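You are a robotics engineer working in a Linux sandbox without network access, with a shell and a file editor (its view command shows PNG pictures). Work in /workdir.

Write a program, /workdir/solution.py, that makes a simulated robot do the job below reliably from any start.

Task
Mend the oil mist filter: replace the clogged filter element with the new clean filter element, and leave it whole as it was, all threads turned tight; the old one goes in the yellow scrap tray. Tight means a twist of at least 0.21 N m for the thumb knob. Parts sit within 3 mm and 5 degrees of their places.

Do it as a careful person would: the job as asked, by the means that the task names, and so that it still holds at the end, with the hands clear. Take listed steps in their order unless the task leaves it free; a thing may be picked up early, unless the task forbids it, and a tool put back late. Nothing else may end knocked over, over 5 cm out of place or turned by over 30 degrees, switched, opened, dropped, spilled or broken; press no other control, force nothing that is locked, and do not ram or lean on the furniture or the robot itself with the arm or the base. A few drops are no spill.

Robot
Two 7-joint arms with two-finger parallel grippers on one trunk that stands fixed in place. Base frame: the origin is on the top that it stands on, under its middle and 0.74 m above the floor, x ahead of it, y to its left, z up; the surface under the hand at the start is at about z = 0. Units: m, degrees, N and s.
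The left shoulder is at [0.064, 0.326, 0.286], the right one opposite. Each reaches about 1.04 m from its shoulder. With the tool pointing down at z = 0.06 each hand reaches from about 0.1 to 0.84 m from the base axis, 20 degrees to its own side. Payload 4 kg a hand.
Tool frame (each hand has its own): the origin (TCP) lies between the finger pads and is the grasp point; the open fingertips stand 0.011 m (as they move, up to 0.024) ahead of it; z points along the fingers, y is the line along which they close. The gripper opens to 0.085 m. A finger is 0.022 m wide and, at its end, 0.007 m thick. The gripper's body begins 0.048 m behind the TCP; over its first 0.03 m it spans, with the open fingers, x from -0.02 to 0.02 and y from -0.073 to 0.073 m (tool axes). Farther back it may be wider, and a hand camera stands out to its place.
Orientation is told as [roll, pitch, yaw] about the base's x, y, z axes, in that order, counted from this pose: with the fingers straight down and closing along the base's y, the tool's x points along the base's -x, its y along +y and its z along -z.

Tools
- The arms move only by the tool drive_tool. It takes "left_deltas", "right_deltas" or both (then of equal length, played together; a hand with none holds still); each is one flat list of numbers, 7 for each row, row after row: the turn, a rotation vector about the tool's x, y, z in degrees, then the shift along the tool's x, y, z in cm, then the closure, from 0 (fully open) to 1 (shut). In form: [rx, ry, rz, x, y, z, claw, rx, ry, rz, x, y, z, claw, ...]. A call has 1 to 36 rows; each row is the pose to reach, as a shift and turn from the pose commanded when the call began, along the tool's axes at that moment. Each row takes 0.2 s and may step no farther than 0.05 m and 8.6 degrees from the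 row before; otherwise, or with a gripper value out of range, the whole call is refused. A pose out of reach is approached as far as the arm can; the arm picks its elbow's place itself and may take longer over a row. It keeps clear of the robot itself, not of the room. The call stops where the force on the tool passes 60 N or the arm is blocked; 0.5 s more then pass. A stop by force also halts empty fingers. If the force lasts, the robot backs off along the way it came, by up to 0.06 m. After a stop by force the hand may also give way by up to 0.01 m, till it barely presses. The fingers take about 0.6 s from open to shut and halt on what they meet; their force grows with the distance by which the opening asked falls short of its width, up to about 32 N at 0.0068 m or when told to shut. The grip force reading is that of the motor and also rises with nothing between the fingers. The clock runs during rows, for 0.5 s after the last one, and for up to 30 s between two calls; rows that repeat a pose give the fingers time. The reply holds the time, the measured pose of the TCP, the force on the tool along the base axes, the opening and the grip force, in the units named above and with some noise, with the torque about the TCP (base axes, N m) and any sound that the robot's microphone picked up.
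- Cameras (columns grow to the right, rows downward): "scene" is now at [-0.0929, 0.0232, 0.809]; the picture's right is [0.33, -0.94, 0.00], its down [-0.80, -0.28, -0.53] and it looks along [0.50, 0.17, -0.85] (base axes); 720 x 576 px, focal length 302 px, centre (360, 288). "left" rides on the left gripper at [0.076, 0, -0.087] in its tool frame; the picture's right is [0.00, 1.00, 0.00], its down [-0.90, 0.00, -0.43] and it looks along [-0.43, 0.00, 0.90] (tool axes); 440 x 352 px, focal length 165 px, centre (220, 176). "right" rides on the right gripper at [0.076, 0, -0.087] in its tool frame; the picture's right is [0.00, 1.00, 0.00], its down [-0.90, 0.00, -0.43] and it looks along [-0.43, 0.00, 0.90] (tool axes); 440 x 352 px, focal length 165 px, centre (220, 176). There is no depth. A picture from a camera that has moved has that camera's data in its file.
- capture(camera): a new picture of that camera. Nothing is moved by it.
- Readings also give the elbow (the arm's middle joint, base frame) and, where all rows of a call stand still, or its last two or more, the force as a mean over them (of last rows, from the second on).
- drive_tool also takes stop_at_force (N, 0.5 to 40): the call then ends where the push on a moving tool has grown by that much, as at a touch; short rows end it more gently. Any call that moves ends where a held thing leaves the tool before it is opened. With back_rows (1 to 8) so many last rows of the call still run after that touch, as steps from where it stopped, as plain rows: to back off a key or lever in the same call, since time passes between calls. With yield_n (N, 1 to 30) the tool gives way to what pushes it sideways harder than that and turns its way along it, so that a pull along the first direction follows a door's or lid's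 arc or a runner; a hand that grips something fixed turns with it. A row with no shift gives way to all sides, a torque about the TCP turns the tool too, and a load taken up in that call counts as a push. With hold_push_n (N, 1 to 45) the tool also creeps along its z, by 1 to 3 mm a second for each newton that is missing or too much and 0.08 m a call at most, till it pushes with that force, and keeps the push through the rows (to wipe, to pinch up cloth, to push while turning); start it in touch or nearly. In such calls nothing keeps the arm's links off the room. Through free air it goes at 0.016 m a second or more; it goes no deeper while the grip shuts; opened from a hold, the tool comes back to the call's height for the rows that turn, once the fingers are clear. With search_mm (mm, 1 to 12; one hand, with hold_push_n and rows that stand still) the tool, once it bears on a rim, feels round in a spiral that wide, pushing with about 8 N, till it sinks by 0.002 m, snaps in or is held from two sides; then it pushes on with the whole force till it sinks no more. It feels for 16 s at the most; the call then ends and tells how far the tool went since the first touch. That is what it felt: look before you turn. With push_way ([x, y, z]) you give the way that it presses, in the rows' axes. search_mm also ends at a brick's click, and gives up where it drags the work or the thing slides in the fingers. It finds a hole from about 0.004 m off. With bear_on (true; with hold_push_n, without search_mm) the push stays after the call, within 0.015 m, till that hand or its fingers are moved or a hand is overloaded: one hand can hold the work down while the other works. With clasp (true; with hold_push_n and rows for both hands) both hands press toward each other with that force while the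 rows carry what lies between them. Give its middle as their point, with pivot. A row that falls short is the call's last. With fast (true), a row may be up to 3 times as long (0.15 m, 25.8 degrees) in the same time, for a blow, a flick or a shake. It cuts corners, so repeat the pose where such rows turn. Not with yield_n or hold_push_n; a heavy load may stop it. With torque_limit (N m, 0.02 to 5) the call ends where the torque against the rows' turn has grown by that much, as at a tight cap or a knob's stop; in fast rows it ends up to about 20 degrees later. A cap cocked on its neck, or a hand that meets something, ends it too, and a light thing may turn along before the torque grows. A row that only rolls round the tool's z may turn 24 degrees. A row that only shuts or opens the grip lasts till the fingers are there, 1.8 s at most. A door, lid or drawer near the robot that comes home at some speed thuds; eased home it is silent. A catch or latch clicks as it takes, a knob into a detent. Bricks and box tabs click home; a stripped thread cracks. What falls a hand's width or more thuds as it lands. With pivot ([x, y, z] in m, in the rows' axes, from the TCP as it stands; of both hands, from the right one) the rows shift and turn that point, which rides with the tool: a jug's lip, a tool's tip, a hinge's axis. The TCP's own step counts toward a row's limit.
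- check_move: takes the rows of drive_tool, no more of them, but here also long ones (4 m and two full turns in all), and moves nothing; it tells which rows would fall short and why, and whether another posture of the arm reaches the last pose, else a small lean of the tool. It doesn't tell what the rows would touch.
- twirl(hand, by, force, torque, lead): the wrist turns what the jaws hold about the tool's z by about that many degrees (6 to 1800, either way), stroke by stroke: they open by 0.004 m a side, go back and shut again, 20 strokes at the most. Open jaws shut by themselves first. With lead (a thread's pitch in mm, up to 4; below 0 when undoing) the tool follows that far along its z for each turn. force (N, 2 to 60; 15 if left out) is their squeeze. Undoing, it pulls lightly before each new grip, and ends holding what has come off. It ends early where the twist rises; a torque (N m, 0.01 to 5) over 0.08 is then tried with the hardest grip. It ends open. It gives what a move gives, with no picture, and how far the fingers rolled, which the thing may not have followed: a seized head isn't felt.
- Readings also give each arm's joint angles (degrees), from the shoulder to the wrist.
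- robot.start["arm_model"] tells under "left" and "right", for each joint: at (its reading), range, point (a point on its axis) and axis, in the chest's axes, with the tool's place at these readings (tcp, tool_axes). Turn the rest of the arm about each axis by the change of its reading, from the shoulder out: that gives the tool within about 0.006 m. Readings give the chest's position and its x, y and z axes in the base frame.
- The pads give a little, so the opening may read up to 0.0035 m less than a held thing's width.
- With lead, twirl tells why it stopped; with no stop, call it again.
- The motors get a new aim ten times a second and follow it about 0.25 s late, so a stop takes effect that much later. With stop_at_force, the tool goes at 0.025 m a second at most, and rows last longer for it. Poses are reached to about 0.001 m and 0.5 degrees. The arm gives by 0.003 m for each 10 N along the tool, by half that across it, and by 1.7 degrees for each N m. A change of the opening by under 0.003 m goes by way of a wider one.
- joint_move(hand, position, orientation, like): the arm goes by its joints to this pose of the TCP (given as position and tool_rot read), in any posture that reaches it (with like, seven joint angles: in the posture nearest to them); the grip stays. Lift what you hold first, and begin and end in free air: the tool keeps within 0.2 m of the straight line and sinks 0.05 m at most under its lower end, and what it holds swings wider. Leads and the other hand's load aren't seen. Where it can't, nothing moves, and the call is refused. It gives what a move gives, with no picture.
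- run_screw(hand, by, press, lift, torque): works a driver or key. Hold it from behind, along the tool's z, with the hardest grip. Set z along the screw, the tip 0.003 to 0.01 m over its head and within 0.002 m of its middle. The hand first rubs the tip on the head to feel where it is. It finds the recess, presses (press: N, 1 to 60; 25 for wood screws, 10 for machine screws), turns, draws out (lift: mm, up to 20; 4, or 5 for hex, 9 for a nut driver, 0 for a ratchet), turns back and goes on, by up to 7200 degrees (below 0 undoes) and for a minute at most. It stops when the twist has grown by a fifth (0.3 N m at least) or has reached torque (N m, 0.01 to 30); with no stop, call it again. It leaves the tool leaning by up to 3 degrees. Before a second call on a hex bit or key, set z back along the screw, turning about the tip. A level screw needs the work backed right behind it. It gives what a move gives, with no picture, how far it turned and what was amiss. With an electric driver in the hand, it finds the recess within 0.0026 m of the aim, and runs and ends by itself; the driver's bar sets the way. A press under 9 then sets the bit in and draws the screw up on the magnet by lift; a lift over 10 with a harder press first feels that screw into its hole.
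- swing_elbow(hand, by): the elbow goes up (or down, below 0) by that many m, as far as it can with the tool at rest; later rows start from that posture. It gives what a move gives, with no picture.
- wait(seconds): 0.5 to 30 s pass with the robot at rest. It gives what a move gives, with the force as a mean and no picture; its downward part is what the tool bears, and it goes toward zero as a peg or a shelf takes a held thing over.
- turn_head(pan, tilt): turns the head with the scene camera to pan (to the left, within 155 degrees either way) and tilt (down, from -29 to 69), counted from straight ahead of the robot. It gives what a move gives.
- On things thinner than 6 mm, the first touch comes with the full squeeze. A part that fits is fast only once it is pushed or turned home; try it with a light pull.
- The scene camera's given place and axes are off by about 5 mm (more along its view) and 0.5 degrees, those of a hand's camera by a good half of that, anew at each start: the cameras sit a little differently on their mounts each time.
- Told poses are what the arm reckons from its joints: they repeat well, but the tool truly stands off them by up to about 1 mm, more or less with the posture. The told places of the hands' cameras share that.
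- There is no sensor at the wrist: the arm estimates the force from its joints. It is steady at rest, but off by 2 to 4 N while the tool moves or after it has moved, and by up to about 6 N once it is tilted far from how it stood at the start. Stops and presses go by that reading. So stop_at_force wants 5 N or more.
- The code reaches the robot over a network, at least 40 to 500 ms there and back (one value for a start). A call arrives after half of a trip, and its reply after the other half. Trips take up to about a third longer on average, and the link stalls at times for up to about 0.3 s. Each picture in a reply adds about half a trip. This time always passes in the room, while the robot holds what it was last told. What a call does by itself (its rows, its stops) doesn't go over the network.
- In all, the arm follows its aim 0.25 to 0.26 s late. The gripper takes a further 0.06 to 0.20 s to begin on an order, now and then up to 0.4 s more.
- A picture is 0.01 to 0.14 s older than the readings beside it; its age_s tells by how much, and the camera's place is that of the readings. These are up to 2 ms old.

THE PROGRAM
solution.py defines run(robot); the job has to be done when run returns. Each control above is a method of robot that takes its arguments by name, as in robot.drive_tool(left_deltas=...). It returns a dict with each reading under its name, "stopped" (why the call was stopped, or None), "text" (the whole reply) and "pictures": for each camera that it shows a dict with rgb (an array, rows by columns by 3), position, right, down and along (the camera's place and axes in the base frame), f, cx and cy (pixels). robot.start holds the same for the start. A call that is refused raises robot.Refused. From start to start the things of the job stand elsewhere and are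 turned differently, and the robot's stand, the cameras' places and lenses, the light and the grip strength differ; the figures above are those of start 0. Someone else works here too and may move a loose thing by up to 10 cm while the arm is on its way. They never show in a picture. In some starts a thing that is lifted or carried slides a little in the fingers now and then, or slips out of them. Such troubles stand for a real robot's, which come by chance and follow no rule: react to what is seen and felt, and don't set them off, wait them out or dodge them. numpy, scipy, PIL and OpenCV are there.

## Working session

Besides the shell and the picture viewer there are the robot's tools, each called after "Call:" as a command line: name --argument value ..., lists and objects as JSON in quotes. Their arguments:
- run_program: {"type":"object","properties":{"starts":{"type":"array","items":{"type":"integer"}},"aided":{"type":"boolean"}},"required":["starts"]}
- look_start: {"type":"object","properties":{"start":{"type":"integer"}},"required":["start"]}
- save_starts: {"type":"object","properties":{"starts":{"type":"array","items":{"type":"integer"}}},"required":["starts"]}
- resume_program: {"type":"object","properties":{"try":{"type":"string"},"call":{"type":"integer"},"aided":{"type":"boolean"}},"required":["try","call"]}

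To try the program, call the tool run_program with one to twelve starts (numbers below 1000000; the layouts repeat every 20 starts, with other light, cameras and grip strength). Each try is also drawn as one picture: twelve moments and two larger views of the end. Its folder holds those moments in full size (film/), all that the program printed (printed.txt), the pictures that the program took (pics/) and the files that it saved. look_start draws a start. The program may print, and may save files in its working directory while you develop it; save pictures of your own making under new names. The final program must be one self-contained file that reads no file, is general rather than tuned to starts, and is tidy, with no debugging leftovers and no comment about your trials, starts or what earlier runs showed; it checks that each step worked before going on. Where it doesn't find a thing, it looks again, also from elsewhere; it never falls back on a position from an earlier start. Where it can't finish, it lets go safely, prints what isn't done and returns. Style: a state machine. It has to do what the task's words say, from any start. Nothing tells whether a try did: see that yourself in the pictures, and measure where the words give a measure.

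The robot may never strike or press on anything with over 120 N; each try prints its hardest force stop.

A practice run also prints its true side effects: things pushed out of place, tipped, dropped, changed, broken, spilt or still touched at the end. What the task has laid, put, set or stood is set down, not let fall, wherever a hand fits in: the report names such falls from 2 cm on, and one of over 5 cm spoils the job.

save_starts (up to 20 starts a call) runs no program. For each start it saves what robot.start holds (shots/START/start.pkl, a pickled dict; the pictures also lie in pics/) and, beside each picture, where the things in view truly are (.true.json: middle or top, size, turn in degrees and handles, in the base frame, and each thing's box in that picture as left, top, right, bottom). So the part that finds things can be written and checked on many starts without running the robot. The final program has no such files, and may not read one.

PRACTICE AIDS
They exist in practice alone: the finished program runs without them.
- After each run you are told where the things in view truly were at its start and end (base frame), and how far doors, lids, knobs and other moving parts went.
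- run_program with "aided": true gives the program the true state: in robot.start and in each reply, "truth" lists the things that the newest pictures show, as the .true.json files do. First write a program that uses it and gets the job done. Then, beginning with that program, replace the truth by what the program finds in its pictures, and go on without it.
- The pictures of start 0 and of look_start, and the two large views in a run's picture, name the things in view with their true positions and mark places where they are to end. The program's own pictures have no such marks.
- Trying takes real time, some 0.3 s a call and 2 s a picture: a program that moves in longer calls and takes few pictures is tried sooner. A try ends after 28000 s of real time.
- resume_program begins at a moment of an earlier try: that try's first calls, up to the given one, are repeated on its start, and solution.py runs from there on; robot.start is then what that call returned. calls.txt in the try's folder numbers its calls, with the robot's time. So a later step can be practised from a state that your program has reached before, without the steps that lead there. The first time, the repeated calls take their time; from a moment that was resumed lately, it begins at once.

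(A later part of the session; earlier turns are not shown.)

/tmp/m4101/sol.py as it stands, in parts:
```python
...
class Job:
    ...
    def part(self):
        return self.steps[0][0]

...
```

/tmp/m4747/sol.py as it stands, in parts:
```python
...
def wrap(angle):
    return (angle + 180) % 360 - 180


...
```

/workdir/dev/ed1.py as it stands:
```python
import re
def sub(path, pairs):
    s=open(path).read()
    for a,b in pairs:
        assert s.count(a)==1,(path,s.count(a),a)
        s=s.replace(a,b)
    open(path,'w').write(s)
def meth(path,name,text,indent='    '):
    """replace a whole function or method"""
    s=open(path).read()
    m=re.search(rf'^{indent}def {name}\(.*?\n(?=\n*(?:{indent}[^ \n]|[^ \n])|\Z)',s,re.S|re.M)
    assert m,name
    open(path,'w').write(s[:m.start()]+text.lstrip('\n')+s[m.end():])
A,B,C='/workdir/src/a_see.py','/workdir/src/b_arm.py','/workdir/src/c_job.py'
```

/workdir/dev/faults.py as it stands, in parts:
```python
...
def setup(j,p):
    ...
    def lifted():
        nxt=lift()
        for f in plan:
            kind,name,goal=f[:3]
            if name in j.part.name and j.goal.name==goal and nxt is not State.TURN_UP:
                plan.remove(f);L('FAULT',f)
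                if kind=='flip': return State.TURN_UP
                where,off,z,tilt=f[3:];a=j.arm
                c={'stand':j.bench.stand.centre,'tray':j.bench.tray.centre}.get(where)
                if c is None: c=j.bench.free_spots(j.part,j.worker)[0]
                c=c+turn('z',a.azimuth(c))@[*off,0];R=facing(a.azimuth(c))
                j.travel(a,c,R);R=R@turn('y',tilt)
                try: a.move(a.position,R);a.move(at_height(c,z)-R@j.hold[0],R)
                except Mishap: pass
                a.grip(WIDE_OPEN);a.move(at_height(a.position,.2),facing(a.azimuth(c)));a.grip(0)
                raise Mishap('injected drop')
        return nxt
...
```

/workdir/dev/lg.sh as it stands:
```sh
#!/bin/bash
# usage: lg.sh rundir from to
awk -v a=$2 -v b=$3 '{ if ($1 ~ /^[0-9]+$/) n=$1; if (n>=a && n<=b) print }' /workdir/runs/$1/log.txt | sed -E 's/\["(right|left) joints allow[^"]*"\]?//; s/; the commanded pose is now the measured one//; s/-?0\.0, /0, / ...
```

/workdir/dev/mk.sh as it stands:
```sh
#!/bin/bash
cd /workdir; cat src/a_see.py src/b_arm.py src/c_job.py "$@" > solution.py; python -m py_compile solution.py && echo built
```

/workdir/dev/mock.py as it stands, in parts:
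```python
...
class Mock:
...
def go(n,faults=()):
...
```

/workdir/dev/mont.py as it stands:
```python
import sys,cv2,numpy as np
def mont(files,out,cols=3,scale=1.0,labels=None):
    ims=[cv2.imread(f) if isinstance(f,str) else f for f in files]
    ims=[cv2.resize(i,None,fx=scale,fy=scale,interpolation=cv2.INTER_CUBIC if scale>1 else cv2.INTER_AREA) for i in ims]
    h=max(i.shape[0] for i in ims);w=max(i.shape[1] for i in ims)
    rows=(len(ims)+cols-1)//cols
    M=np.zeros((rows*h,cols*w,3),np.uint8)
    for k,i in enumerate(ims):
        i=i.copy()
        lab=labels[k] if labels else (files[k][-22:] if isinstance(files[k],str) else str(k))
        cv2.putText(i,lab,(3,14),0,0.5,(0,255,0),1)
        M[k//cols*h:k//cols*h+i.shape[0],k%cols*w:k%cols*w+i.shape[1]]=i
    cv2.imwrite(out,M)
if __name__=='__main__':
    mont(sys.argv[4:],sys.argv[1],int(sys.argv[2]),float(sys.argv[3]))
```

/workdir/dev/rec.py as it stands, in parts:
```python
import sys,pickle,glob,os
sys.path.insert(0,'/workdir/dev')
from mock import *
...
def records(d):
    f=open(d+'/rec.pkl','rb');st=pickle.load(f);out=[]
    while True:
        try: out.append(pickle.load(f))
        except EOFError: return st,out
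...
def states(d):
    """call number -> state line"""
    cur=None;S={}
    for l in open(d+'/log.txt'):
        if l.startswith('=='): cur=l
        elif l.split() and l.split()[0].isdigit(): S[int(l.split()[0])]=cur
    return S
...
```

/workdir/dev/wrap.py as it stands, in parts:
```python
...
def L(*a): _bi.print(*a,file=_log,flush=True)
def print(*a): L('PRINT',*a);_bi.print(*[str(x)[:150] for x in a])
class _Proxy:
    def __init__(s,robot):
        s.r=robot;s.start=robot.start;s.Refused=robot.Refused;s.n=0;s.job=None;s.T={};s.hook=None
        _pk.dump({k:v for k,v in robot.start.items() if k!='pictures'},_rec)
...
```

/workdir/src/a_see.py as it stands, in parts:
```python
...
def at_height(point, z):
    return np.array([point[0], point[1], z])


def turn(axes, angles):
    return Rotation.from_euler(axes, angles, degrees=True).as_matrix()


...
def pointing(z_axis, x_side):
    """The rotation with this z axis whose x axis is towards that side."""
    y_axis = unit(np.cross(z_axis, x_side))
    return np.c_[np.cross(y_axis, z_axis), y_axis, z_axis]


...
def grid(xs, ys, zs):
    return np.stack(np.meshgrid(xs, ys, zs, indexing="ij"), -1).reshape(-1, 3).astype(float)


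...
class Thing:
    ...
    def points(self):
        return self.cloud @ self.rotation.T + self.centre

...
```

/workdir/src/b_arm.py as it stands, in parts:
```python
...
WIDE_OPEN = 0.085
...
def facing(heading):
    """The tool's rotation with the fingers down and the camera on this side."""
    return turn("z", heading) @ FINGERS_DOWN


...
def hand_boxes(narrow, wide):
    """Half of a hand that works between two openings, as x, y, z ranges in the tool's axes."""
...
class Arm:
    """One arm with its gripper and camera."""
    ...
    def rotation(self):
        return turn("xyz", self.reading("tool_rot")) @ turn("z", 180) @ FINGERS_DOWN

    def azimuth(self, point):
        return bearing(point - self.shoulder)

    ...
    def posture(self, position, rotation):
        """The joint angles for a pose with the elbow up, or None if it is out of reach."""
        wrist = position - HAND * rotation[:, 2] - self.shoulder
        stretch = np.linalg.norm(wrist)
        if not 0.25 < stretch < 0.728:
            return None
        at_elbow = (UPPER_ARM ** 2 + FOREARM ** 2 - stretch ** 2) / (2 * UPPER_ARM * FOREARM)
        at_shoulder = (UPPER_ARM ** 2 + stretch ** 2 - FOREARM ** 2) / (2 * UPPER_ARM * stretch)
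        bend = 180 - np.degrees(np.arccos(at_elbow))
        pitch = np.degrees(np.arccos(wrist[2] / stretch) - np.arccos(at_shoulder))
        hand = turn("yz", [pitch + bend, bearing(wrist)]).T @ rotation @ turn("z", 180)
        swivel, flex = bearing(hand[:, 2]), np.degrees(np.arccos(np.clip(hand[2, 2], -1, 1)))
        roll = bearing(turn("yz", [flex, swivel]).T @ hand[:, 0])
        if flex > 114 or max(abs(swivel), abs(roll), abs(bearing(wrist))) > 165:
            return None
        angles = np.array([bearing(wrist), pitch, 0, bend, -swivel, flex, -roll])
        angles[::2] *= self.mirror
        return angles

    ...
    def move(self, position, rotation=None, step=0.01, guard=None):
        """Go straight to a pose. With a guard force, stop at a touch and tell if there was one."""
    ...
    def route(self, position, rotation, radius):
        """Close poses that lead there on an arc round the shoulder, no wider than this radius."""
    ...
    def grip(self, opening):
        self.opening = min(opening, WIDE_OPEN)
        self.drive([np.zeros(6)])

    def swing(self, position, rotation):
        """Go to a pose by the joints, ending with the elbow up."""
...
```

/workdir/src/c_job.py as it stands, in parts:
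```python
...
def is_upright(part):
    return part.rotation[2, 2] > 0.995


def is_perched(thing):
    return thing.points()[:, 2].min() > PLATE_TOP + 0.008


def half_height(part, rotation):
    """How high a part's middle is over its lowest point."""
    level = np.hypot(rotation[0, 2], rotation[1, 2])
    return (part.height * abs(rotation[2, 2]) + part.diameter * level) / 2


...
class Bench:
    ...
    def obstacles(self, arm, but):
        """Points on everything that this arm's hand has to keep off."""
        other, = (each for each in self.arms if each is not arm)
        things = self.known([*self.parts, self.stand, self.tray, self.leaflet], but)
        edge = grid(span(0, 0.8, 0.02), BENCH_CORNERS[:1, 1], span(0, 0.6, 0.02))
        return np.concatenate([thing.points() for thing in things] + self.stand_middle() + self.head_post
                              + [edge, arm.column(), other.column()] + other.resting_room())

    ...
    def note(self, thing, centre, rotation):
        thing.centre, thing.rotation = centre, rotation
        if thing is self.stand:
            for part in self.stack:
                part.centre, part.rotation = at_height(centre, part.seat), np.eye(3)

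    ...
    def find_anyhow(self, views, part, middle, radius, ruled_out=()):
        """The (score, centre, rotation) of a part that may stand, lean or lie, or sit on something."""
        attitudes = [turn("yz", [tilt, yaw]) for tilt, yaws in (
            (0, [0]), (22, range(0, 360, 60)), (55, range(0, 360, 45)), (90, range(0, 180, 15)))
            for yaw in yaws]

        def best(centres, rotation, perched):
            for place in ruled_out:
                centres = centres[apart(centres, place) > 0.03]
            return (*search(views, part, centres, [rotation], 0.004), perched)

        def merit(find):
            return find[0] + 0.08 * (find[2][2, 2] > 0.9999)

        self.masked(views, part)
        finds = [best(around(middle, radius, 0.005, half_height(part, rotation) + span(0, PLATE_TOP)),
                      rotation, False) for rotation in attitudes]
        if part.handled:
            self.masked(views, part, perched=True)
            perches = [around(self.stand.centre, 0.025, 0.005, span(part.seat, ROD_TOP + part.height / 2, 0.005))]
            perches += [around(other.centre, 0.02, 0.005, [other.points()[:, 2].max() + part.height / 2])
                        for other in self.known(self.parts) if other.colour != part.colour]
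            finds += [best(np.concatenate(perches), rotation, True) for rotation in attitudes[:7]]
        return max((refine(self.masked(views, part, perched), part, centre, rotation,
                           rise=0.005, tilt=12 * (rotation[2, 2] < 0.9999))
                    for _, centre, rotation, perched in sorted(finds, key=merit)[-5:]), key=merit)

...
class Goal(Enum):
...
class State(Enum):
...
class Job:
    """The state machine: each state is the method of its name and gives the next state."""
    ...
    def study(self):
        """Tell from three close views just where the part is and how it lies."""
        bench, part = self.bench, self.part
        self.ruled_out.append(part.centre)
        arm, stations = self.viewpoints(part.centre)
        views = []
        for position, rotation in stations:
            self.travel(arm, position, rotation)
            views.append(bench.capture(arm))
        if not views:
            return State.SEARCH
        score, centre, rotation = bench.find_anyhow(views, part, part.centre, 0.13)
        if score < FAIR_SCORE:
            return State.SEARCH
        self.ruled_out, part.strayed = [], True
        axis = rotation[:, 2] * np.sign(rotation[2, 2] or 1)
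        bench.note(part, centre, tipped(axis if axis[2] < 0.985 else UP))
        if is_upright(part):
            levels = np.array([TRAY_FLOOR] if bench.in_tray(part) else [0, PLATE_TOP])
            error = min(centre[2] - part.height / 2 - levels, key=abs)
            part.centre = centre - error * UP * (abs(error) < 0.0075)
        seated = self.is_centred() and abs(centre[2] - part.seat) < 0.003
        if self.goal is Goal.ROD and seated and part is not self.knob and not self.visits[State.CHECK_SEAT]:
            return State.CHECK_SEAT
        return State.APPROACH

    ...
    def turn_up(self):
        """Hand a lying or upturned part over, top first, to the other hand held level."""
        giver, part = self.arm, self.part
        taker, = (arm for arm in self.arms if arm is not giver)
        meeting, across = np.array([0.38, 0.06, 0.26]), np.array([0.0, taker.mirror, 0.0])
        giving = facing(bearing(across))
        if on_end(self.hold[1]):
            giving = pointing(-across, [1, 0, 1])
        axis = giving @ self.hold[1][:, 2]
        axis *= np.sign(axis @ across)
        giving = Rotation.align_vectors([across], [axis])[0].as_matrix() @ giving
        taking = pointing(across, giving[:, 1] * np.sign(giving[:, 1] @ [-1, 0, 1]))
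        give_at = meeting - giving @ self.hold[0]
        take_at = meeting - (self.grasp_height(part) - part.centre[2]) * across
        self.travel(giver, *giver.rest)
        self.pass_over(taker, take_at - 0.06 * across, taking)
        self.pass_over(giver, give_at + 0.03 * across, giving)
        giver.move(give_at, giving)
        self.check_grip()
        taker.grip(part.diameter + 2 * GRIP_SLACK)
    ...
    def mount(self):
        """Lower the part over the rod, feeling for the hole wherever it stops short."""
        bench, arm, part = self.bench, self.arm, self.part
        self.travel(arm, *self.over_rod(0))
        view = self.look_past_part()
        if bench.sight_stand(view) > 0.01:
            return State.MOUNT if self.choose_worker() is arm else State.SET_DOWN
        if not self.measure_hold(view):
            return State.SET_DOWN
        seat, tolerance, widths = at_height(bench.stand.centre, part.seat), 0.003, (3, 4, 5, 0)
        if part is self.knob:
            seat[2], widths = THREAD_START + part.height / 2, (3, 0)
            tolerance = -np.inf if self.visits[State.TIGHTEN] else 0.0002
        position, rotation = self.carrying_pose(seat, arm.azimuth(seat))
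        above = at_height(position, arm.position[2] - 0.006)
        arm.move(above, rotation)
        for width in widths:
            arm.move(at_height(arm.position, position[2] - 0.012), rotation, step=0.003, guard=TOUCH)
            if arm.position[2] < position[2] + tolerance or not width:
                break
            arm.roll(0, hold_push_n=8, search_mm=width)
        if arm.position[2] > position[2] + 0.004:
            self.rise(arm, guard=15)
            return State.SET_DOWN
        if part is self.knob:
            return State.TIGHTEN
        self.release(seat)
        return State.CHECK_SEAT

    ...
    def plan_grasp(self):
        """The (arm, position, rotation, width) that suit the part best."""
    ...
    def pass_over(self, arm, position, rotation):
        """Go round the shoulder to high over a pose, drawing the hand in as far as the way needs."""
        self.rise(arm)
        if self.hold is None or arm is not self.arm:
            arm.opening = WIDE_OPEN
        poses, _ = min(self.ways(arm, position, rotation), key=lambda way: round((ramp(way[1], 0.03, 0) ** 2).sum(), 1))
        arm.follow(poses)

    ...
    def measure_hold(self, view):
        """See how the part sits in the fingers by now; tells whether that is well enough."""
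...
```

View /workdir/v/a.png

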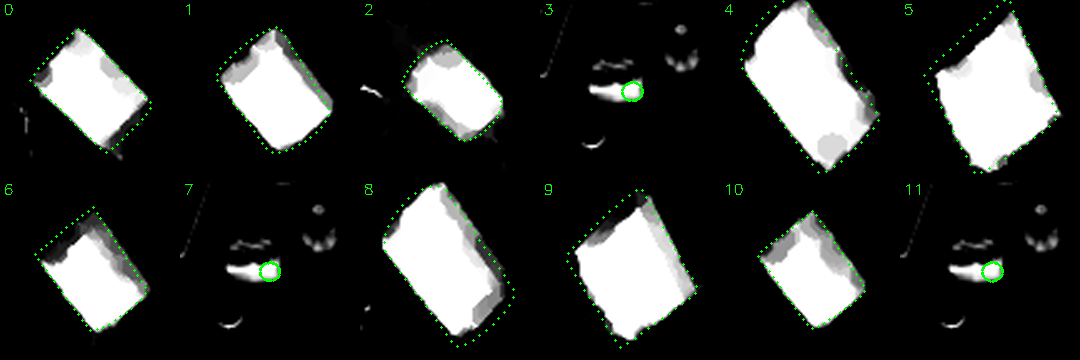

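```bash
cd /workdir; export OMP_NUM_THREADS=1; cat > /tmp/e.py <<'EOF'
import sys;sys.path.insert(0,'/workdir/dev')
from ed1 import *
sub(C,[('(22, range(0, 360, 60)), (55, range(0, 360, 45))','(22, range(0, 360, 60)), (60, range(0, 360, 30))'),
('0.08 * (find[2][2, 2] > 0.9999)','0.08 * is_level(find[2])'),
('rise=0.005, tilt=12 * (rotation[2, 2] < 0.9999))','rise=0.005, tilt=0 if is_level(rotation) else 12, spin=12)'),
('''        if is_upright(part):
            levels''','''        if is_level(part.rotation):
            levels'''),
('min(centre[2] - part.height / 2 - levels','min(centre[2] - half_height(part, part.rotation) - levels'),
('(abs(error) < 0.0075)','(error < 0.0075)'),
('''def is_perched''','''def is_level(rotation):
    """Whether a part in this attitude stands or lies square on a level top."""
    return not 0.001 < abs(rotation[2, 2]) < 0.9999


def is_perched'''),
])
EOF
python /tmp/e.py; cat > /tmp/a.py <<'EOF'
import sys;sys.path.insert(0,'/workdir/dev')
from rec import *
import inspect,textwrap
exec(textwrap.dedent(inspect.getsource(Arm.posture)).replace('flex > 114 or','False and').replace('0.25 <','0.12 <'))
m=Mock(0);j=Job(m)
for a in j.arms: a.swing(*a.rest)
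for taker in j.arms:
    giver=j.arms[1-j.arms.index(taker)]
    meeting,across=np.array([.38,.06,.26]),np.array([0.,taker.mirror,0])
    for nm,arm,p,R in(('take lying',taker,meeting-.09*across,pointing(across,[-1,0,0])),('take lying+x',taker,meeting-.09*across,pointing(across,[1,0,0])),('take end',taker,meeting-.09*across,pointing(across,[-1,0,1])),('give end',taker,meeting-.06*across,pointing(across,[1,0,1]))):
        P=arm.route(p,R,1);Q=np.array([posture(arm,*x) for x in P])
        low=min((grid(*b)*[1,s,1]@r.T+q)[:,2].min() for q,r in P for b in hand_boxes(.085,.085) for s in(1,-1))
        print(arm.side,nm,len(P),'min',Q.min(0)[3:],'max',Q.max(0)[3:],'end',Q[-1,3:],'step',abs(np.diff(Q,axis=0)).max().round(),'low',round(low,3))
EOF
python -W ignore /tmp/a.py
```

```text
right take lying 27 min [ 113.   -88.3   50.1 -178.9] max [132.8  -2.9  90.1 171. ] end [130.8 -88.3  90.1 -92.4] step 350.0 low 0.185
right take lying+x 17 min [113.7 -88.3  50.2   3.7] max [132.8  -4.8  90.1  87.6] end [130.8 -88.3  90.1  87.6] step 8.0 low 0.186
right take end 22 min [ 113.3  -88.3   50.1 -177.3] max [132.8  -3.6  90.1 173.6] end [ 130.8  -88.3   90.1 -137.4] step 351.0 low 0.193
right give end 14 min [114.1 -93.6  48.2   7.3] max [133.1  -5.7  89.8 132.5] end [130.7 -93.6  89.8 132.5] step 13.0 low 0.193
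left take lying 37 min [ 112.6  -68.1   57.1 -176.6] max [127.2  -2.5  92.5 176.6] end [126.2 -68.1  92.5 -96.2] step 353.0 low 0.185
left take lying+x 22 min [113.1 -68.1  57.1   4.2] max [127.2  -4.2  92.5  83.8] end [126.2 -68.1  92.5  83.8] step 6.0 low 0.186
left take end 31 min [ 112.8  -68.1   57.1 -175.3] max [127.2  -3.   92.5 178.7] end [ 126.2  -68.1   92.5 -141.2] step 354.0 low 0.193
left give end 21 min [113.3 -72.8  55.5   6.2] max [129.2  -4.3  91.5 130.2] end [128.  -72.8  91.5 130.2] step 8.0 low 0.193
```

```bash
cd /workdir; export OMP_NUM_THREADS=1; cat > /tmp/e.py <<'EOF'
import sys;sys.path.insert(0,'/workdir/dev')
from ed1 import *
sub(C,[('[0.38, 0.06, 0.26]','[0.35, 0.06, 0.265]'),('pointing(-across, [1, 0, 1])','pointing(-across, [0.6, 0, 1])'),
('np.sign(giving[:, 1] @ [-1, 0, 1])','np.sign(giving[0, 1])')])
s=open('/workdir/dev/faults.py').read()
s=s.replace("""                except Mishap: pass
                a.grip(WIDE_OPEN);a.move(at_height(a.position,.2),facing(a.azimuth(c)));a.grip(0)
""","""                except Mishap: pass
                a.grip(WIDE_OPEN);a.move(at_height(a.position,.22));a.move(a.position,facing(a.azimuth(c)));a.grip(0)
""").replace("R=R@turn('y',tilt)","R=R@turn('y',tilt);j.pass_over(a,c,R)").replace("a.move(a.position,R);a.move(at","a.move(at")
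open('/workdir/dev/faults.py','w').write(s)
s=open('/workdir/dev/wrap.py').read()
s=s.replace("def print(*a): L('PRINT',*a);_bi.print(*[str(x)[:150] for x in a])","_np=[]\ndef print(*a):\n    L('PRINT',*a);_np.append(1)\n    if len(_np)<7 and 'injected' not in a[0] or a[0][:3]!='In ': _bi.print(*[str(x)[:90] for x in a])")
open('/workdir/dev/wrap.py','w').write(s)
EOF
python /tmp/e.py; n=$(grep -m1 "arm was blocked" runs/011_start15/log.txt | cut -d' ' -f1); dev/lg.sh 011_start15 $((n-4)) $((n)) 200; cat > /tmp/a.py <<'EOF'
import sys;sys.path.insert(0,'/workdir/dev')
from mock import *
k=int(sys.argv[1])
if k: go(1);go(3,[('housing',[.1,-.12,0],[90,30]),('clogged',[.0,-.14,0],[90,30])])
else: go(14,[('housing',[-.0,-.13,0],[90,0]),('seal',[.1,.2,0],[0,0])]);go(5,[('clean',[.1,.25,0],[90,70]),('knob',[.12,-.1,0],[90,10])])
EOF
timeout 500 python -W ignore /tmp/a.py 0 & timeout 500 python -W ignore /tmp/a.py 1; wait
```

```text
275 R drive ([0,0,0,0.11,-0.02,-12.4,1.0],7) saf=15 -> t 550 [0.3329,0.0607,0.2243] [-0.1,0.5,-125.2] F [0.6,2.4,-0.4] Tz -0.1 w 0.042 j3 -14 
FAULT ('drop','clogged','TRAY','free',(0,0),0.09,47)
276 R drive ([-0.27,-0.44,39.86,-11.92,30.06,-0.18,1.0],12) -> t 554 [0.5098,-0.2094,0.2249] [0.3,-0.4,-164.8] F [0.6,4.1,0.2] Tz -0.03 w 0.042 j3 -1 
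277 R drive ([0.18,47.4,0.37,0,0,0,1.0],7) -> t 556 [0.51,-0.2098,0.2249] [0.2,47.1,-165.0] F [2.4,0.9,-1.1] Tz 0.17 w 0.042 j3 2 
278 R drive ([0.15,-0.1,0.04,-9.81,-0.01,6.52,1.0],12) -> t 558 [0.4977,-0.2133,0.1443] [-0.6,47.1,-165.6] F [0,0.4,-0.6] Tz 0.09 w 0.042 j3 -52 ['right hand out of reach,approached as far as the arm 
279 R drive ([-0.21,-0.1,-0.37,-3.04,0.02,1.97,1.0],4) -> t 560 [0.4966,-0.2102,0.137] [0.6,46.8,-164.1] F [2.5,0.6,-1.5] Tz 0.2 w 0.042 j3 -83 stopped in row 3: the arm was blocked (upper arm on some
The filter is whole and tight, with the clean element in it and the old one in the tray.
1 () OK 365 calls 2 jm 27 s survey calibrate search study agl turn_up set_down | approach unscrew lift set_down | agl set_down | agl set_down | agl set_down | agl set_down | agl set_down | agl mount check_seat | agl mount check_seat | agl mount check_seat | agl mount check_seat | agl mount check_seat | agl mount tighten check_seat | approach | finish
In lift: a part left the fingers
In lift: a part left the fingers
The filter is whole and tight, with the clean element in it and the old one in the tray.
14 [('housing', [-0.0, -0.13, 0], [90, 0]), ('seal', [0.1, 0.2, 0], [0, 0])] FAIL 454 calls 2 jm 44 s survey calibrate search study agl set_down | approach unscrew lift set_down | agl set_down | agl set_down | agl recover study agl turn_up set_down | agl recover study search study agl set_down | agl set_down | agl mount check_seat | agl mount check_seat | agl mount check_seat | agl mount check_seat | agl mount check_seat | agl mount tighten check_seat | approach | finish
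In lift: a part left the fingers
In lift: a part left the fingers
In approach: no hand can get at the clogged filter element
Not done: put the clogged filter element in the scrap tray; fit the clean filter element on the filter; fit the seal disc on the filter; fit the filter housing on the filter; fit the charcoal disc on the filter; fit the vent hood on the filter; fit the thumb knob on the filter.
3 [('housing', [0.1, -0.12, 0], [90, 30]), ('clogged', [0.0, -0.14, 0], [90, 30])] FAIL 199 calls 2 jm 21 s survey calibrate search study approach | approach unscrew lift set_down | agl set_down | agl set_down | agl recover study agl turn_up set_down | agl set_down | agl recover study approach give_up
In lift: a part left the fingers
In lift: a part left the fingers
In approach: this was tried too often
Not done: fit the thumb knob on the filter; put the clogged filter element in the scrap tray.
5 [('clean', [0.1, 0.25, 0], [90, 70]), ('knob', [0.12, -0.1, 0], [90, 10])] FAIL 606 calls 2 jm 41 s survey calibrate search study approach | approach unscrew lift recover study agl turn_up set_down | agl set_down | agl set_down | agl set_down | agl set_down | agl set_down | agl recover study agl turn_up set_down agl mount check_seat | agl mount check_seat | agl mount check_seat | agl mount check_seat | agl mount check_seat | agl mount set_down agl mount set_down agl mount set_down agl mount set_down agl mount set_down agl mount set_down agl mount set_down agl mount set_down agl mount set_down agl mount set_down agl mount set_down agl mount set_down give_up
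```

```bash
cd /workdir; export OMP_NUM_THREADS=1; cat > /tmp/b.py <<'EOF'
import sys;sys.path.insert(0,'/workdir/dev')
from rec import *
for d in sorted(glob.glob(sys.argv[1])):
    st,R=records(d);S=states(d)
    E=sorted((round(r['right_elbow'][1],3),n,S[n].split()[1]) for n,(name,k,r) in enumerate(R,1) if not isinstance(r,str) and 'right_elbow' in r)
    print(d[9:],E[0],end='; ')
EOF
cat > dev/t17.py <<'EOF'
from mock import *
n=int(sys.argv[1]);m=Mock(n);j=Job(m);b=j.bench
for a in j.arms: a.swing(*a.rest)
for x,y in((b.stand,m.stand),(b.tray,m.tray),(b.leaflet,m.leaf)): b.note(x,y.centre,y.rotation)
part=j.part=b.parts[int(sys.argv[2])];b.stack=[p for p in b.stack if p.seat<.075];j.goal=Goal.TABLE
for p in b.parts[2:]: p.centre=None
rng=np.random.default_rng(0);T=cKDTree(b.obstacles(j.arms[0],part))
for x in np.arange(.7,-.06,-.05):
    row=''
    for y in np.arange(.7,-.42,-.04):
        part.rotation=turn('yz',[int(sys.argv[3]),rng.uniform(0,180)]);part.centre=np.array([x,y,half_height(part,part.rotation)])
        if T.query(part.points())[0].min()<.005: row+='#';continue
        try: a,p,R,w=j.plan_grasp();row+=('.' if a.side=='right' else ',') if w==part.diameter else 'a'
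        except Stuck: row+='X'
    print(f'{x:5.2f}',row)
EOF
python -W ignore /tmp/b.py 'runs/011_*' > /tmp/o.txt & timeout 500 python -W ignore dev/t17.py 3 3 90; wait; cat /tmp/o.txt
```

```text
 0.70 a,,,,,,,,,,,,,a,,..........a
 0.65 a,,,,,,,,,,,a,aXXXa........a
 0.60 ,,,,,,,,,a,XXXXXXX..........
 0.55 ,,,,,,,aXXXXXXXXXX.........a
 0.50 ,,,,,,,aXXXXXXXX##..........
 0.45 ,,,,,,,X###########........a
 0.40 ,,,,,,,############.........
 0.35 ,,,,,,,,,,....###..........a
 0.30 ,,,,,,,,.,,...#########.....
 0.25 ,,,,,,,,,....############..X
 0.20 ,,,,,,,..,...########..##aaX
 0.15 ,,,,,,,,a##...####.########X
 0.10 ,,,,,,,,####.....##a,,a#####
 0.05 ,,,,,,,#####....####,,,.####
-0.00 ,,,,,,,,####...#####a,,,####
-0.05 ,,,,,,,,a,Xa....####,,,,,,XX
start10 (-0.338, 1, 'SURVEY'); start11 (-0.337, 1, 'SURVEY'); start12 (-0.337, 1, 'SURVEY'); start13 (-0.336, 1, 'SURVEY'); start14 (-0.337, 1, 'SURVEY'); start15 (-0.542, 279, 'LIFT'); start16 (-0.337, 1, 'SURVEY'); start17 (-0.384, 328, 'LIFT'); start4 (-0.345, 1, 'SURVEY'); start6 (-0.341, 256, 'TURN_UP'); start7 (-0.337, 1, 'SURVEY'); start8 (-0.337, 1, 'SURVEY'); 
```

```bash
cd /workdir; export OMP_NUM_THREADS=1; cat > /tmp/e.py <<'EOF'
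import sys;sys.path.insert(0,'/workdir/dev')
from ed1 import *
sub(C,[('''        if not self.measure_hold(view):
''','''        if self.visits[State.SET_DOWN] % 3 < 2 and not self.measure_hold(view):
''')])
EOF
python /tmp/e.py; cat > /tmp/plan.py <<'EOF'
def _fl(*names): return [('flip',n,'TABLE') for n in names]
def _d(n,g,off,z=.19,t=40,w='stand'): return ('drop',n,g,w,off,z,t)
PLANS={15:_fl('knob','hood','housing')+[_d('clogged','TRAY',(0,-.11))],
 14:_fl('knob','hood','housing')+[_d('clogged','TRAY',(0,-.11))],
 3:[_d('knob','TABLE',(0,-.08)),_d('hood','TABLE',(0,.07)),_d('charcoal','TABLE',(0,-.07)),_d('housing','TABLE',(0,-.07)),_d('seal','TABLE',(0,.06))],
 9:[_d('knob','ROD',(0,-.04)),_d('hood','ROD',(0,.035)),_d('charcoal','ROD',(0,-.03)),_d('housing','ROD',(0,-.04)),_d('seal','ROD',(0,.02)),_d('clean','ROD',(0,.03))],
 18:[_d('knob','ROD',(0,-.01),t=0),_d('hood','ROD',(0,.01),t=0),_d('charcoal','ROD',(0,-.01),t=0),_d('housing','ROD',(0,-.01),.21,0),_d('seal','ROD',(0,.01),t=0),_d('clean','ROD',(0,.012),.2,0)],
 5:[_d('knob','TABLE',(0,-.02),t=0),_d('hood','TABLE',(0,.02),t=0),_d('charcoal','TABLE',(0,-.02),t=0),_d('housing','TABLE',(0,-.025),.21,0),_d('seal','TABLE',(0,.02),t=0),_d('clogged','TRAY',(0,-.025),.2,0)],
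 0:[_d('housing','TABLE',(0,.05),.21,0,'tray'),_d('seal','TABLE',(0,0),.18,0,'tray'),_d('clogged','TRAY',(0,.045),.2,20,'tray')],
}
EOF
dev/mk.sh dev/wrap.py dev/faults.py /tmp/plan.py
```

```text
built
```

Call:
run_program --starts '[15,14,3,9,18,5,0,1,12]' --aided true

```text
start 15: the program ran to its end; ended at 1779 s after 845 calls; force stops 0; side effects: none; picture: runs/012_start15/film.png
truly, at the start (base frame, m): filter stand middle [0.333, 0.059, 0.073], turned -6.0 degrees; clean filter element middle [0.239, 0.196, 0.028], turned 157.0 degrees; filter housing middle [0.333, 0.059, 0.078], turned -6.0 degrees; charcoal disc middle [0.333, 0.059, 0.124], turned -6.0 degrees; vent hood middle [0.333, 0.059, 0.131], turned -6.0 degrees; thumb knob middle [0.333, 0.059, 0.146], turned -6.0 degrees; scrap tray top [0.368, -0.19, 0.004], turned -101.0 degrees; yellow scrap tray middle [0.368, -0.19, 0.015], turned -101.0 degrees; filter leaflet middle [0.597, 0.115, 0.133], turned -91.0 degrees; spares board middle [0.318, 0.381, 0.008], turned -128.0 degrees
truly, at the end (base frame, m): filter stand middle [0.333, 0.059, 0.073], turned -6.0 degrees; clean filter element middle [0.332, 0.059, 0.074], turned 138.0 degrees; seal disc middle [0.333, 0.059, 0.107], turned 11.0 degrees; filter housing middle [0.333, 0.059, 0.078], turned -29.0 degrees; charcoal disc middle [0.333, 0.059, 0.124], turned -6.0 degrees; vent hood middle [0.39, 0.212, 0.006], turned -43.0 degrees; thumb knob middle [0.24, -0.07, 0.01], turned -84.0 degrees; clogged filter element middle [0.367, -0.186, 0.032], turned -44.0 degrees; scrap tray top [0.368, -0.19, 0.004], turned -101.0 degrees; yellow scrap tray middle [0.368, -0.19, 0.015], turned -101.0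 degrees; spares board middle [0.318, 0.381, 0.008], turned -128.0 degrees
In approach: this was tried too often
Not done: fit the vent hood on the filter; fit the thumb knob on the filter; put the clogg
845 calls 2111 s: survey calibrate search study approach | approach unscrew lift turn_up set_down | agl turn_up set_down | S agl turn_up set_down | S agl recover study S M M agl mount set_down agl mount set_down agl mount set_down agl mount set_down approach study agl turn_up set_down M M agl mount set_down agl mount set_down agl mount set_down agl mount set_down agl mount set_down agl mount set_down agl mount set_down agl mount set_down agl mount set_down agl mount set_down agl mount set_down agl mount set_down

start 14: the program ran to its end; ended at 426 s after 209 calls; force stops 10, the hardest at 85 N; side effects: none; picture: runs/012_start14/film.png
truly, at the start (base frame, m): filter stand middle [0.221, 0.312, 0.073], turned -153.0 degrees; clean filter element middle [0.243, 0.559, 0.043], turned 55.0 degrees; filter housing middle [0.221, 0.312, 0.078], turned -153.0 degrees; charcoal disc middle [0.221, 0.312, 0.124], turned -153.0 degrees; vent hood middle [0.221, 0.312, 0.131], turned -153.0 degrees; thumb knob middle [0.221, 0.312, 0.146], turned -153.0 degrees; scrap tray top [0.272, -0.025, 0.004], turned -80.0 degrees; yellow scrap tray middle [0.272, -0.025, 0.015], turned -80.0 degrees; filter leaflet middle [0.499, 0.257, 0.133], turned -81.0 degrees; spares board middle [0.275, 0.535, 0.008], turned -85.0 degrees
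truly, at the end (base frame, m): filter stand middle [0.221, 0.312, 0.073], turned -153.0 degrees; clean filter element middle [0.243, 0.559, 0.043], turned 55.0 degrees; filter housing middle [0.221, 0.312, 0.078], turned -153.0 degrees; charcoal disc middle [0.221, 0.312, 0.124], turned -153.0 degrees; vent hood middle [0.221, 0.312, 0.131], turned -153.0 degrees; thumb knob middle [0.221, 0.312, 0.146], turned -153.0 degrees; scrap tray top [0.272, -0.025, 0.004], turned -80.0 degrees; spares board middle [0.275, 0.535, 0.008], turned -85.0 degrees; yellow scrap tray middle [0.272, -0.025, 0.015], turned -80.0 degrees
In approach: the left arm was stopped: stopped in row 2 (left hand): the force on the tool
In approach: the left arm was stopped: stopped in row 8 (left hand): the force on the tool
In approach: the left arm was stopped: stopped in row 8 (left hand): the force on the tool
In approach: the left arm was stopped: stopped in row 8 (left hand): the force on the tool
In approach: the left arm was stopped: stopped in row 8 (left hand): the force on the tool
In approach: the left arm was stopped: stopped in row 8 (left hand): the force on the tool
Not done: stand the clean filter element on the table; stand the thumb knob on the table; 
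209 calls 315 s: survey calibrate search study approach study approach study approach recover study approach recover study approach recover study approach recover study approach recover study approach recover study approach recover study approach recover study approach recover study approach recover give_up

start 3: the program ran to its end; ended at 980 s after 482 calls; force stops 0; side effects: none; picture: runs/012_start3/film.png
truly, at the start (base frame, m): filter stand middle [0.239, 0.078, 0.073], turned -30.0 degrees; clean filter element middle [0.256, 0.322, 0.028], turned 55.0 degrees; filter housing middle [0.239, 0.078, 0.078], turned -30.0 degrees; vent hood middle [0.239, 0.078, 0.131], turned -30.0 degrees; thumb knob middle [0.239, 0.078, 0.146], turned -30.0 degrees; scrap tray top [0.205, -0.149, 0.004], turned -99.0 degrees; filter leaflet middle [0.503, 0.195, 0.133], turned -83.0 degrees; yellow scrap tray middle [0.205, -0.149, 0.015], turned -99.0 degrees; spares board middle [0.231, 0.453, 0.008], turned -74.0 degrees
truly, at the end (base frame, m): filter stand middle [0.238, 0.078, 0.073], turned -29.0 degrees; clean filter element middle [0.256, 0.322, 0.028], turned 55.0 degrees; filter housing middle [0.239, 0.078, 0.078], turned -31.0 degrees; charcoal disc middle [0.3, -0.088, 0.008], turned 177.0 degrees; vent hood middle [0.344, -0.04, 0.006], turned 134.0 degrees; thumb knob middle [0.316, 0.22, 0.01], turned 88.0 degrees; scrap tray top [0.204, -0.149, 0.004], turned -99.0 degrees; spares board middle [0.231, 0.453, 0.008], turned -74.0 degrees; yellow scrap tray middle [0.204, -0.149, 0.015], turned -99.0 degrees
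In grasp: the vent hood is not in the fingers
In grasp: the vent hood is not in the fingers
In grasp: the vent hood is not in the fingers
In grasp: the vent hood is not in the fingers
Not done: stand the charcoal disc on the table; stand the filter housing on the table; sta
482 calls 858 s: survey calibrate search study approach | approach unscrew lift recover study agl turn_up set_down | agl recover study approach grasp recover study approach grasp recover study approach grasp recover study approach grasp recover study agl recover study agl recover study approach search study agl turn_up set_down | approach grasp recover approach grasp recover approach grasp recover approach grasp recover approach grasp recover approach grasp recover approach grasp recover approach grasp recover a

start 9: the program ran to its end; ended at 807 s after 425 calls; force stops 0; side effects: none; picture: runs/012_start9/film.png
truly, at the start (base frame, m): filter stand middle [0.206, 0.034, 0.073], turned -69.0 degrees; clean filter element middle [0.15, 0.24, 0.028], turned -142.0 degrees; filter housing middle [0.206, 0.034, 0.078], turned -69.0 degrees; vent hood middle [0.206, 0.034, 0.131], turned -69.0 degrees; thumb knob middle [0.206, 0.034, 0.146], turned -69.0 degrees; scrap tray top [0.213, -0.165, 0.004], turned -90.0 degrees; filter leaflet middle [0.521, 0.077, 0.133], turned -90.0 degrees; yellow scrap tray middle [0.213, -0.165, 0.015], turned -90.0 degrees; spares board middle [0.274, 0.393, 0.008], turned -117.0 degrees
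truly, at the end (base frame, m): filter stand middle [0.208, 0.033, 0.073], turned -70.0 degrees; clean filter element middle [0.208, 0.034, 0.074], turned -74.0 degrees; seal disc middle [-0.024, 0.36, 0.005], turned -177.0 degrees; filter housing middle [0.365, -0.199, 0.038], turned -115.0 degrees; charcoal disc middle [0.345, -0.059, 0.008], turned -95.0 degrees; vent hood middle [0.325, 0.149, 0.006], turned -78.0 degrees; thumb knob middle [0.236, 0.191, 0.01], turned -131.0 degrees; clogged filter element middle [0.224, -0.147, 0.032], turned -90.0 degrees; scrap tray top [0.213, -0.165, 0.004], turned -90.0 degrees; spares board middle [0.274, 0.393, 0.008], turned -117.0 degrees
In lift: a part left the fingers
In approach: the right arm fell short of its aim
In approach: the right arm fell short of its aim
In approach: the right arm fell short of its aim
While letting go: the right arm fell short of its aim
Not done: fit the seal disc on the filter; fit the filter housing on the filter; fit the c
425 calls 674 s: survey calibrate search study approach | approach unscrew lift set_down | S S S S S agl recover study agl set_down approach study M agl recover study search study agl recover study approach recover study approach recover study approach recover study approach recover study agl recover recover recover recover recover recover give_up

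start 18: the program ran to its end; ended at 807 s after 384 calls; force stops 0; side effects: none; picture: runs/012_start18/film.png
truly, at the start (base frame, m): filter stand middle [0.36, 0.225, 0.073], turned -52.0 degrees; clean filter element middle [0.388, 0.391, 0.043], turned -115.0 degrees; filter housing middle [0.36, 0.225, 0.078], turned -52.0 degrees; charcoal disc middle [0.36, 0.225, 0.124], turned -52.0 degrees; vent hood middle [0.36, 0.225, 0.131], turned -52.0 degrees; thumb knob middle [0.36, 0.225, 0.146], turned -52.0 degrees; scrap tray top [0.309, -0.087, 0.004], turned -101.0 degrees; spares board middle [0.365, 0.429, 0.008], turned -71.0 degrees; filter leaflet middle [0.589, 0.178, 0.133], turned -93.0 degrees; yellow scrap tray middle [0.309, -0.087, 0.015], turned -101.0 degrees
truly, at the end (base frame, m): filter stand middle [0.36, 0.225, 0.073], turned -52.0 degrees; clean filter element middle [0.313, 0.253, 0.051], turned -76.0 degrees; seal disc middle [0.221, 0.281, 0.005], turned -38.0 degrees; filter housing middle [0.191, 0.041, 0.038], turned -45.0 degrees; charcoal disc middle [0.46, -0.12, 0.008], turned -85.0 degrees; vent hood middle [0.19, 0.191, 0.006], turned -37.0 degrees; thumb knob middle [0.4, 0.07, 0.01], turned -106.0 degrees; clogged filter element middle [0.31, -0.089, 0.032], turned -69.0 degrees; scrap tray top [0.309, -0.087, 0.004], turned -101.0 degrees; yellow scrap tray middle [0.309, -0.087, 0.015], turned -101.0 degrees; spares board middle [0.365, 0.429, 0.008], turned -71.0 degrees
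In approach: this was tried too often
Not done: fit the clean filter element on the filter; fit the seal disc on the filter; fit
384 calls 696 s: survey calibrate search study S approach unscrew lift set_down | S S S agl set_down set_down | S agl recover study approach search study approach search study approach search study approach search study approach study approach search study approach search study approach search study approach search study approach search study approach search study give_up

start 5: the program ran to its end; ended at 376 s after 191 calls; force stops 0; side effects: none; picture: runs/012_start5/film.png
truly, at the start (base frame, m): filter stand middle [0.219, 0.067, 0.073], turned -64.0 degrees; clean filter element middle [0.325, 0.221, 0.028], turned -88.0 degrees; filter housing middle [0.219, 0.067, 0.078], turned -64.0 degrees; vent hood middle [0.219, 0.067, 0.131], turned -64.0 degrees; thumb knob middle [0.219, 0.067, 0.146], turned -64.0 degrees; scrap tray top [0.294, -0.164, 0.004], turned -104.0 degrees; filter leaflet middle [0.536, 0.126, 0.133], turned -86.0 degrees; spares board middle [0.305, 0.364, 0.008], turned -70.0 degrees; yellow scrap tray middle [0.294, -0.164, 0.015], turned -104.0 degrees
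truly, at the end (base frame, m): filter stand middle [0.219, 0.067, 0.073], turned -64.0 degrees; clean filter element middle [0.325, 0.221, 0.028], turned -88.0 degrees; filter housing middle [0.219, 0.067, 0.078], turned -64.0 degrees; charcoal disc middle [0.219, 0.067, 0.124], turned -64.0 degrees; vent hood middle [0.219, 0.067, 0.131], turned -64.0 degrees; thumb knob middle [0.238, 0.062, 0.146], turned -111.0 degrees; scrap tray top [0.294, -0.164, 0.004], turned -104.0 degrees; yellow scrap tray middle [0.294, -0.164, 0.015], turned -104.0 degrees; spares board middle [0.305, 0.364, 0.008], turned -70.0 degrees; filter leaflet middle [0.536, 0.126, 0.133], turned -86.0 degrees
In approach: this was tried too often
Not done: stand the thumb knob on the table; stand the vent hood on the table; stand the c
191 calls 403 s: survey calibrate search study approach | approach unscrew lift recover study approach study approach approach study approach study approach study approach study approach study approach study approach study approach study approach study give_up

start 0: the program ran to its end; ended at 448 s after 226 calls; force stops 0; side effects: none; picture: runs/012_start0/film.png
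truly, at the start (base frame, m): filter stand middle [0.258, 0.086, 0.073], turned -46.0 degrees; clean filter element middle [0.408, 0.378, 0.028], turned -168.0 degrees; filter housing middle [0.258, 0.086, 0.078], turned -46.0 degrees; charcoal disc middle [0.258, 0.086, 0.124], turned -46.0 degrees; vent hood middle [0.258, 0.086, 0.131], turned -46.0 degrees; thumb knob middle [0.258, 0.086, 0.146], turned -46.0 degrees; scrap tray top [0.361, -0.146, 0.004], turned -103.0 degrees; yellow scrap tray middle [0.361, -0.146, 0.015], turned -103.0 degrees; filter leaflet middle [0.594, 0.138, 0.133], turned -96.0 degrees; spares board middle [0.309, 0.406, 0.008], turned -56.0 degrees
truly, at the end (base frame, m): filter stand middle [0.258, 0.086, 0.073], turned -46.0 degrees; clean filter element middle [0.207, -0.066, 0.028], turned 116.0 degrees; seal disc middle [0.257, 0.086, 0.107], turned -46.0 degrees; filter housing middle [0.704, -0.309, 0.029], turned -66.0 degrees; charcoal disc middle [0.403, 0.014, 0.008], turned -65.0 degrees; vent hood middle [0.236, 0.261, 0.006], turned -29.0 degrees; thumb knob middle [0.355, 0.212, 0.01], turned -86.0 degrees; clogged filter element middle [0.257, 0.086, 0.074], turned -46.0 degrees; scrap tray top [0.36, -0.146, 0.004], turned -103.0 degrees; yellow scrap tray middle [0.36, -0.146, 0.015], turned -103.0 degrees; spares board middle [0.309, 0.406, 0.008], turned -56.0 degrees
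In study: the right arm was stopped: stopped in row 12 (right hand): the arm was blocked (
In study: the right arm was stopped: stopped in row 12 (right hand): the arm was blocked (
In search: the filter housing was not found
Not done: stand the filter housing on the table; stand the seal disc on the table; put the
226 calls 456 s: survey calibrate search study approach study S approach unscrew lift set_down | S S agl recover study search study recover search study recover search give_up

start 1: the program ran to its end; ended at 842 s after 390 calls; force stops 0; side effects: none; picture: runs/012_start1/film.png
truly, at the start (base frame, m): filter stand middle [0.246, 0.137, 0.073], turned -144.0 degrees; clean filter element middle [0.376, 0.346, 0.02], turned -107.0 degrees; filter housing middle [0.246, 0.137, 0.078], turned -144.0 degrees; charcoal disc middle [0.246, 0.137, 0.124], turned -144.0 degrees; vent hood middle [0.246, 0.137, 0.131], turned -144.0 degrees; thumb knob middle [0.246, 0.137, 0.146], turned -144.0 degrees; scrap tray top [0.322, -0.096, 0.004], turned -117.0 degrees; spares board middle [0.277, 0.402, 0.008], turned -102.0 degrees; yellow scrap tray middle [0.322, -0.096, 0.015], turned -117.0 degrees; filter leaflet middle [0.569, 0.182, 0.133], turned -92.0 degrees
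truly, at the end (base frame, m): filter stand middle [0.247, 0.137, 0.073], turned -145.0 degrees; clean filter element middle [0.247, 0.138, 0.074], turned -7.0 degrees; filter housing middle [0.247, 0.137, 0.078], turned 171.0 degrees; vent hood middle [0.247, 0.137, 0.131], turned -145.0 degrees; thumb knob middle [0.247, 0.137, 0.146], turned 142.0 degrees; clogged filter element middle [0.325, -0.085, 0.032], turned -170.0 degrees; scrap tray top [0.322, -0.096, 0.004], turned -117.0 degrees; yellow scrap tray middle [0.322, -0.096, 0.015], turned -117.0 degrees; spares board middle [0.277, 0.402, 0.008], turned -102.0 degrees
In lift: the filter housing caught on the rod
The filter is whole and tight, with the clean element in it and the old one in the tray.
390 calls 856 s: survey calibrate search study agl turn_up set_down | approach unscrew lift set_down | S S agl recover study S S S M M M M M agl mount tighten check_seat | approach | finish

start 12: the program ran to its end; ended at 912 s after 447 calls; force stops 0; side effects: none; picture: runs/012_start12/film.png
truly, at the start (base frame, m): filter stand middle [0.212, 0.084, 0.073], turned -75.0 degrees; clean filter element middle [0.269, 0.48, 0.028], turned 170.0 degrees; filter housing middle [0.212, 0.084, 0.078], turned -75.0 degrees; vent hood middle [0.212, 0.084, 0.131], turned -75.0 degrees; thumb knob middle [0.212, 0.084, 0.146], turned -75.0 degrees; scrap tray top [0.278, -0.143, 0.004], turned -94.0 degrees; filter leaflet middle [0.575, 0.114, 0.133], turned -89.0 degrees; yellow scrap tray middle [0.278, -0.143, 0.015], turned -94.0 degrees; spares board middle [0.248, 0.362, 0.008], turned -84.0 degrees
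truly, at the end (base frame, m): filter stand middle [0.212, 0.084, 0.073], turned -75.0 degrees; clean filter element middle [0.212, 0.084, 0.074], turned 107.0 degrees; seal disc middle [0.212, 0.084, 0.107], turned -76.0 degrees; filter housing middle [0.212, 0.084, 0.078], turned -67.0 degrees; charcoal disc middle [0.213, 0.085, 0.124], turned -62.0 degrees; vent hood middle [0.212, 0.084, 0.131], turned -74.0 degrees; thumb knob middle [0.212, 0.084, 0.146], turned -158.0 degrees; clogged filter element middle [0.284, -0.138, 0.032], turned -104.0 degrees; scrap tray top [0.278, -0.143, 0.004], turned -94.0 degrees; yellow scrap tray middle [0.278, -0.143, 0.015], turned -94.0 degrees; spares board middle [0.248, 0.362, 0.008], turned -84.0 degrees; filter leaflet middle [0.575, 0.114, 0.133], turned -89.0 degrees
In set_down: a part left the fingers
The filter is whole and tight, with the clean element in it and the old one in the tray.
447 calls 898 s: survey calibrate search study approach study S approach unscrew lift set_down | S S agl set_down recover study approach | S S M M agl turn_up set_down agl turn_up set_down M M M agl mount tighten check_seat | approach | finish
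```

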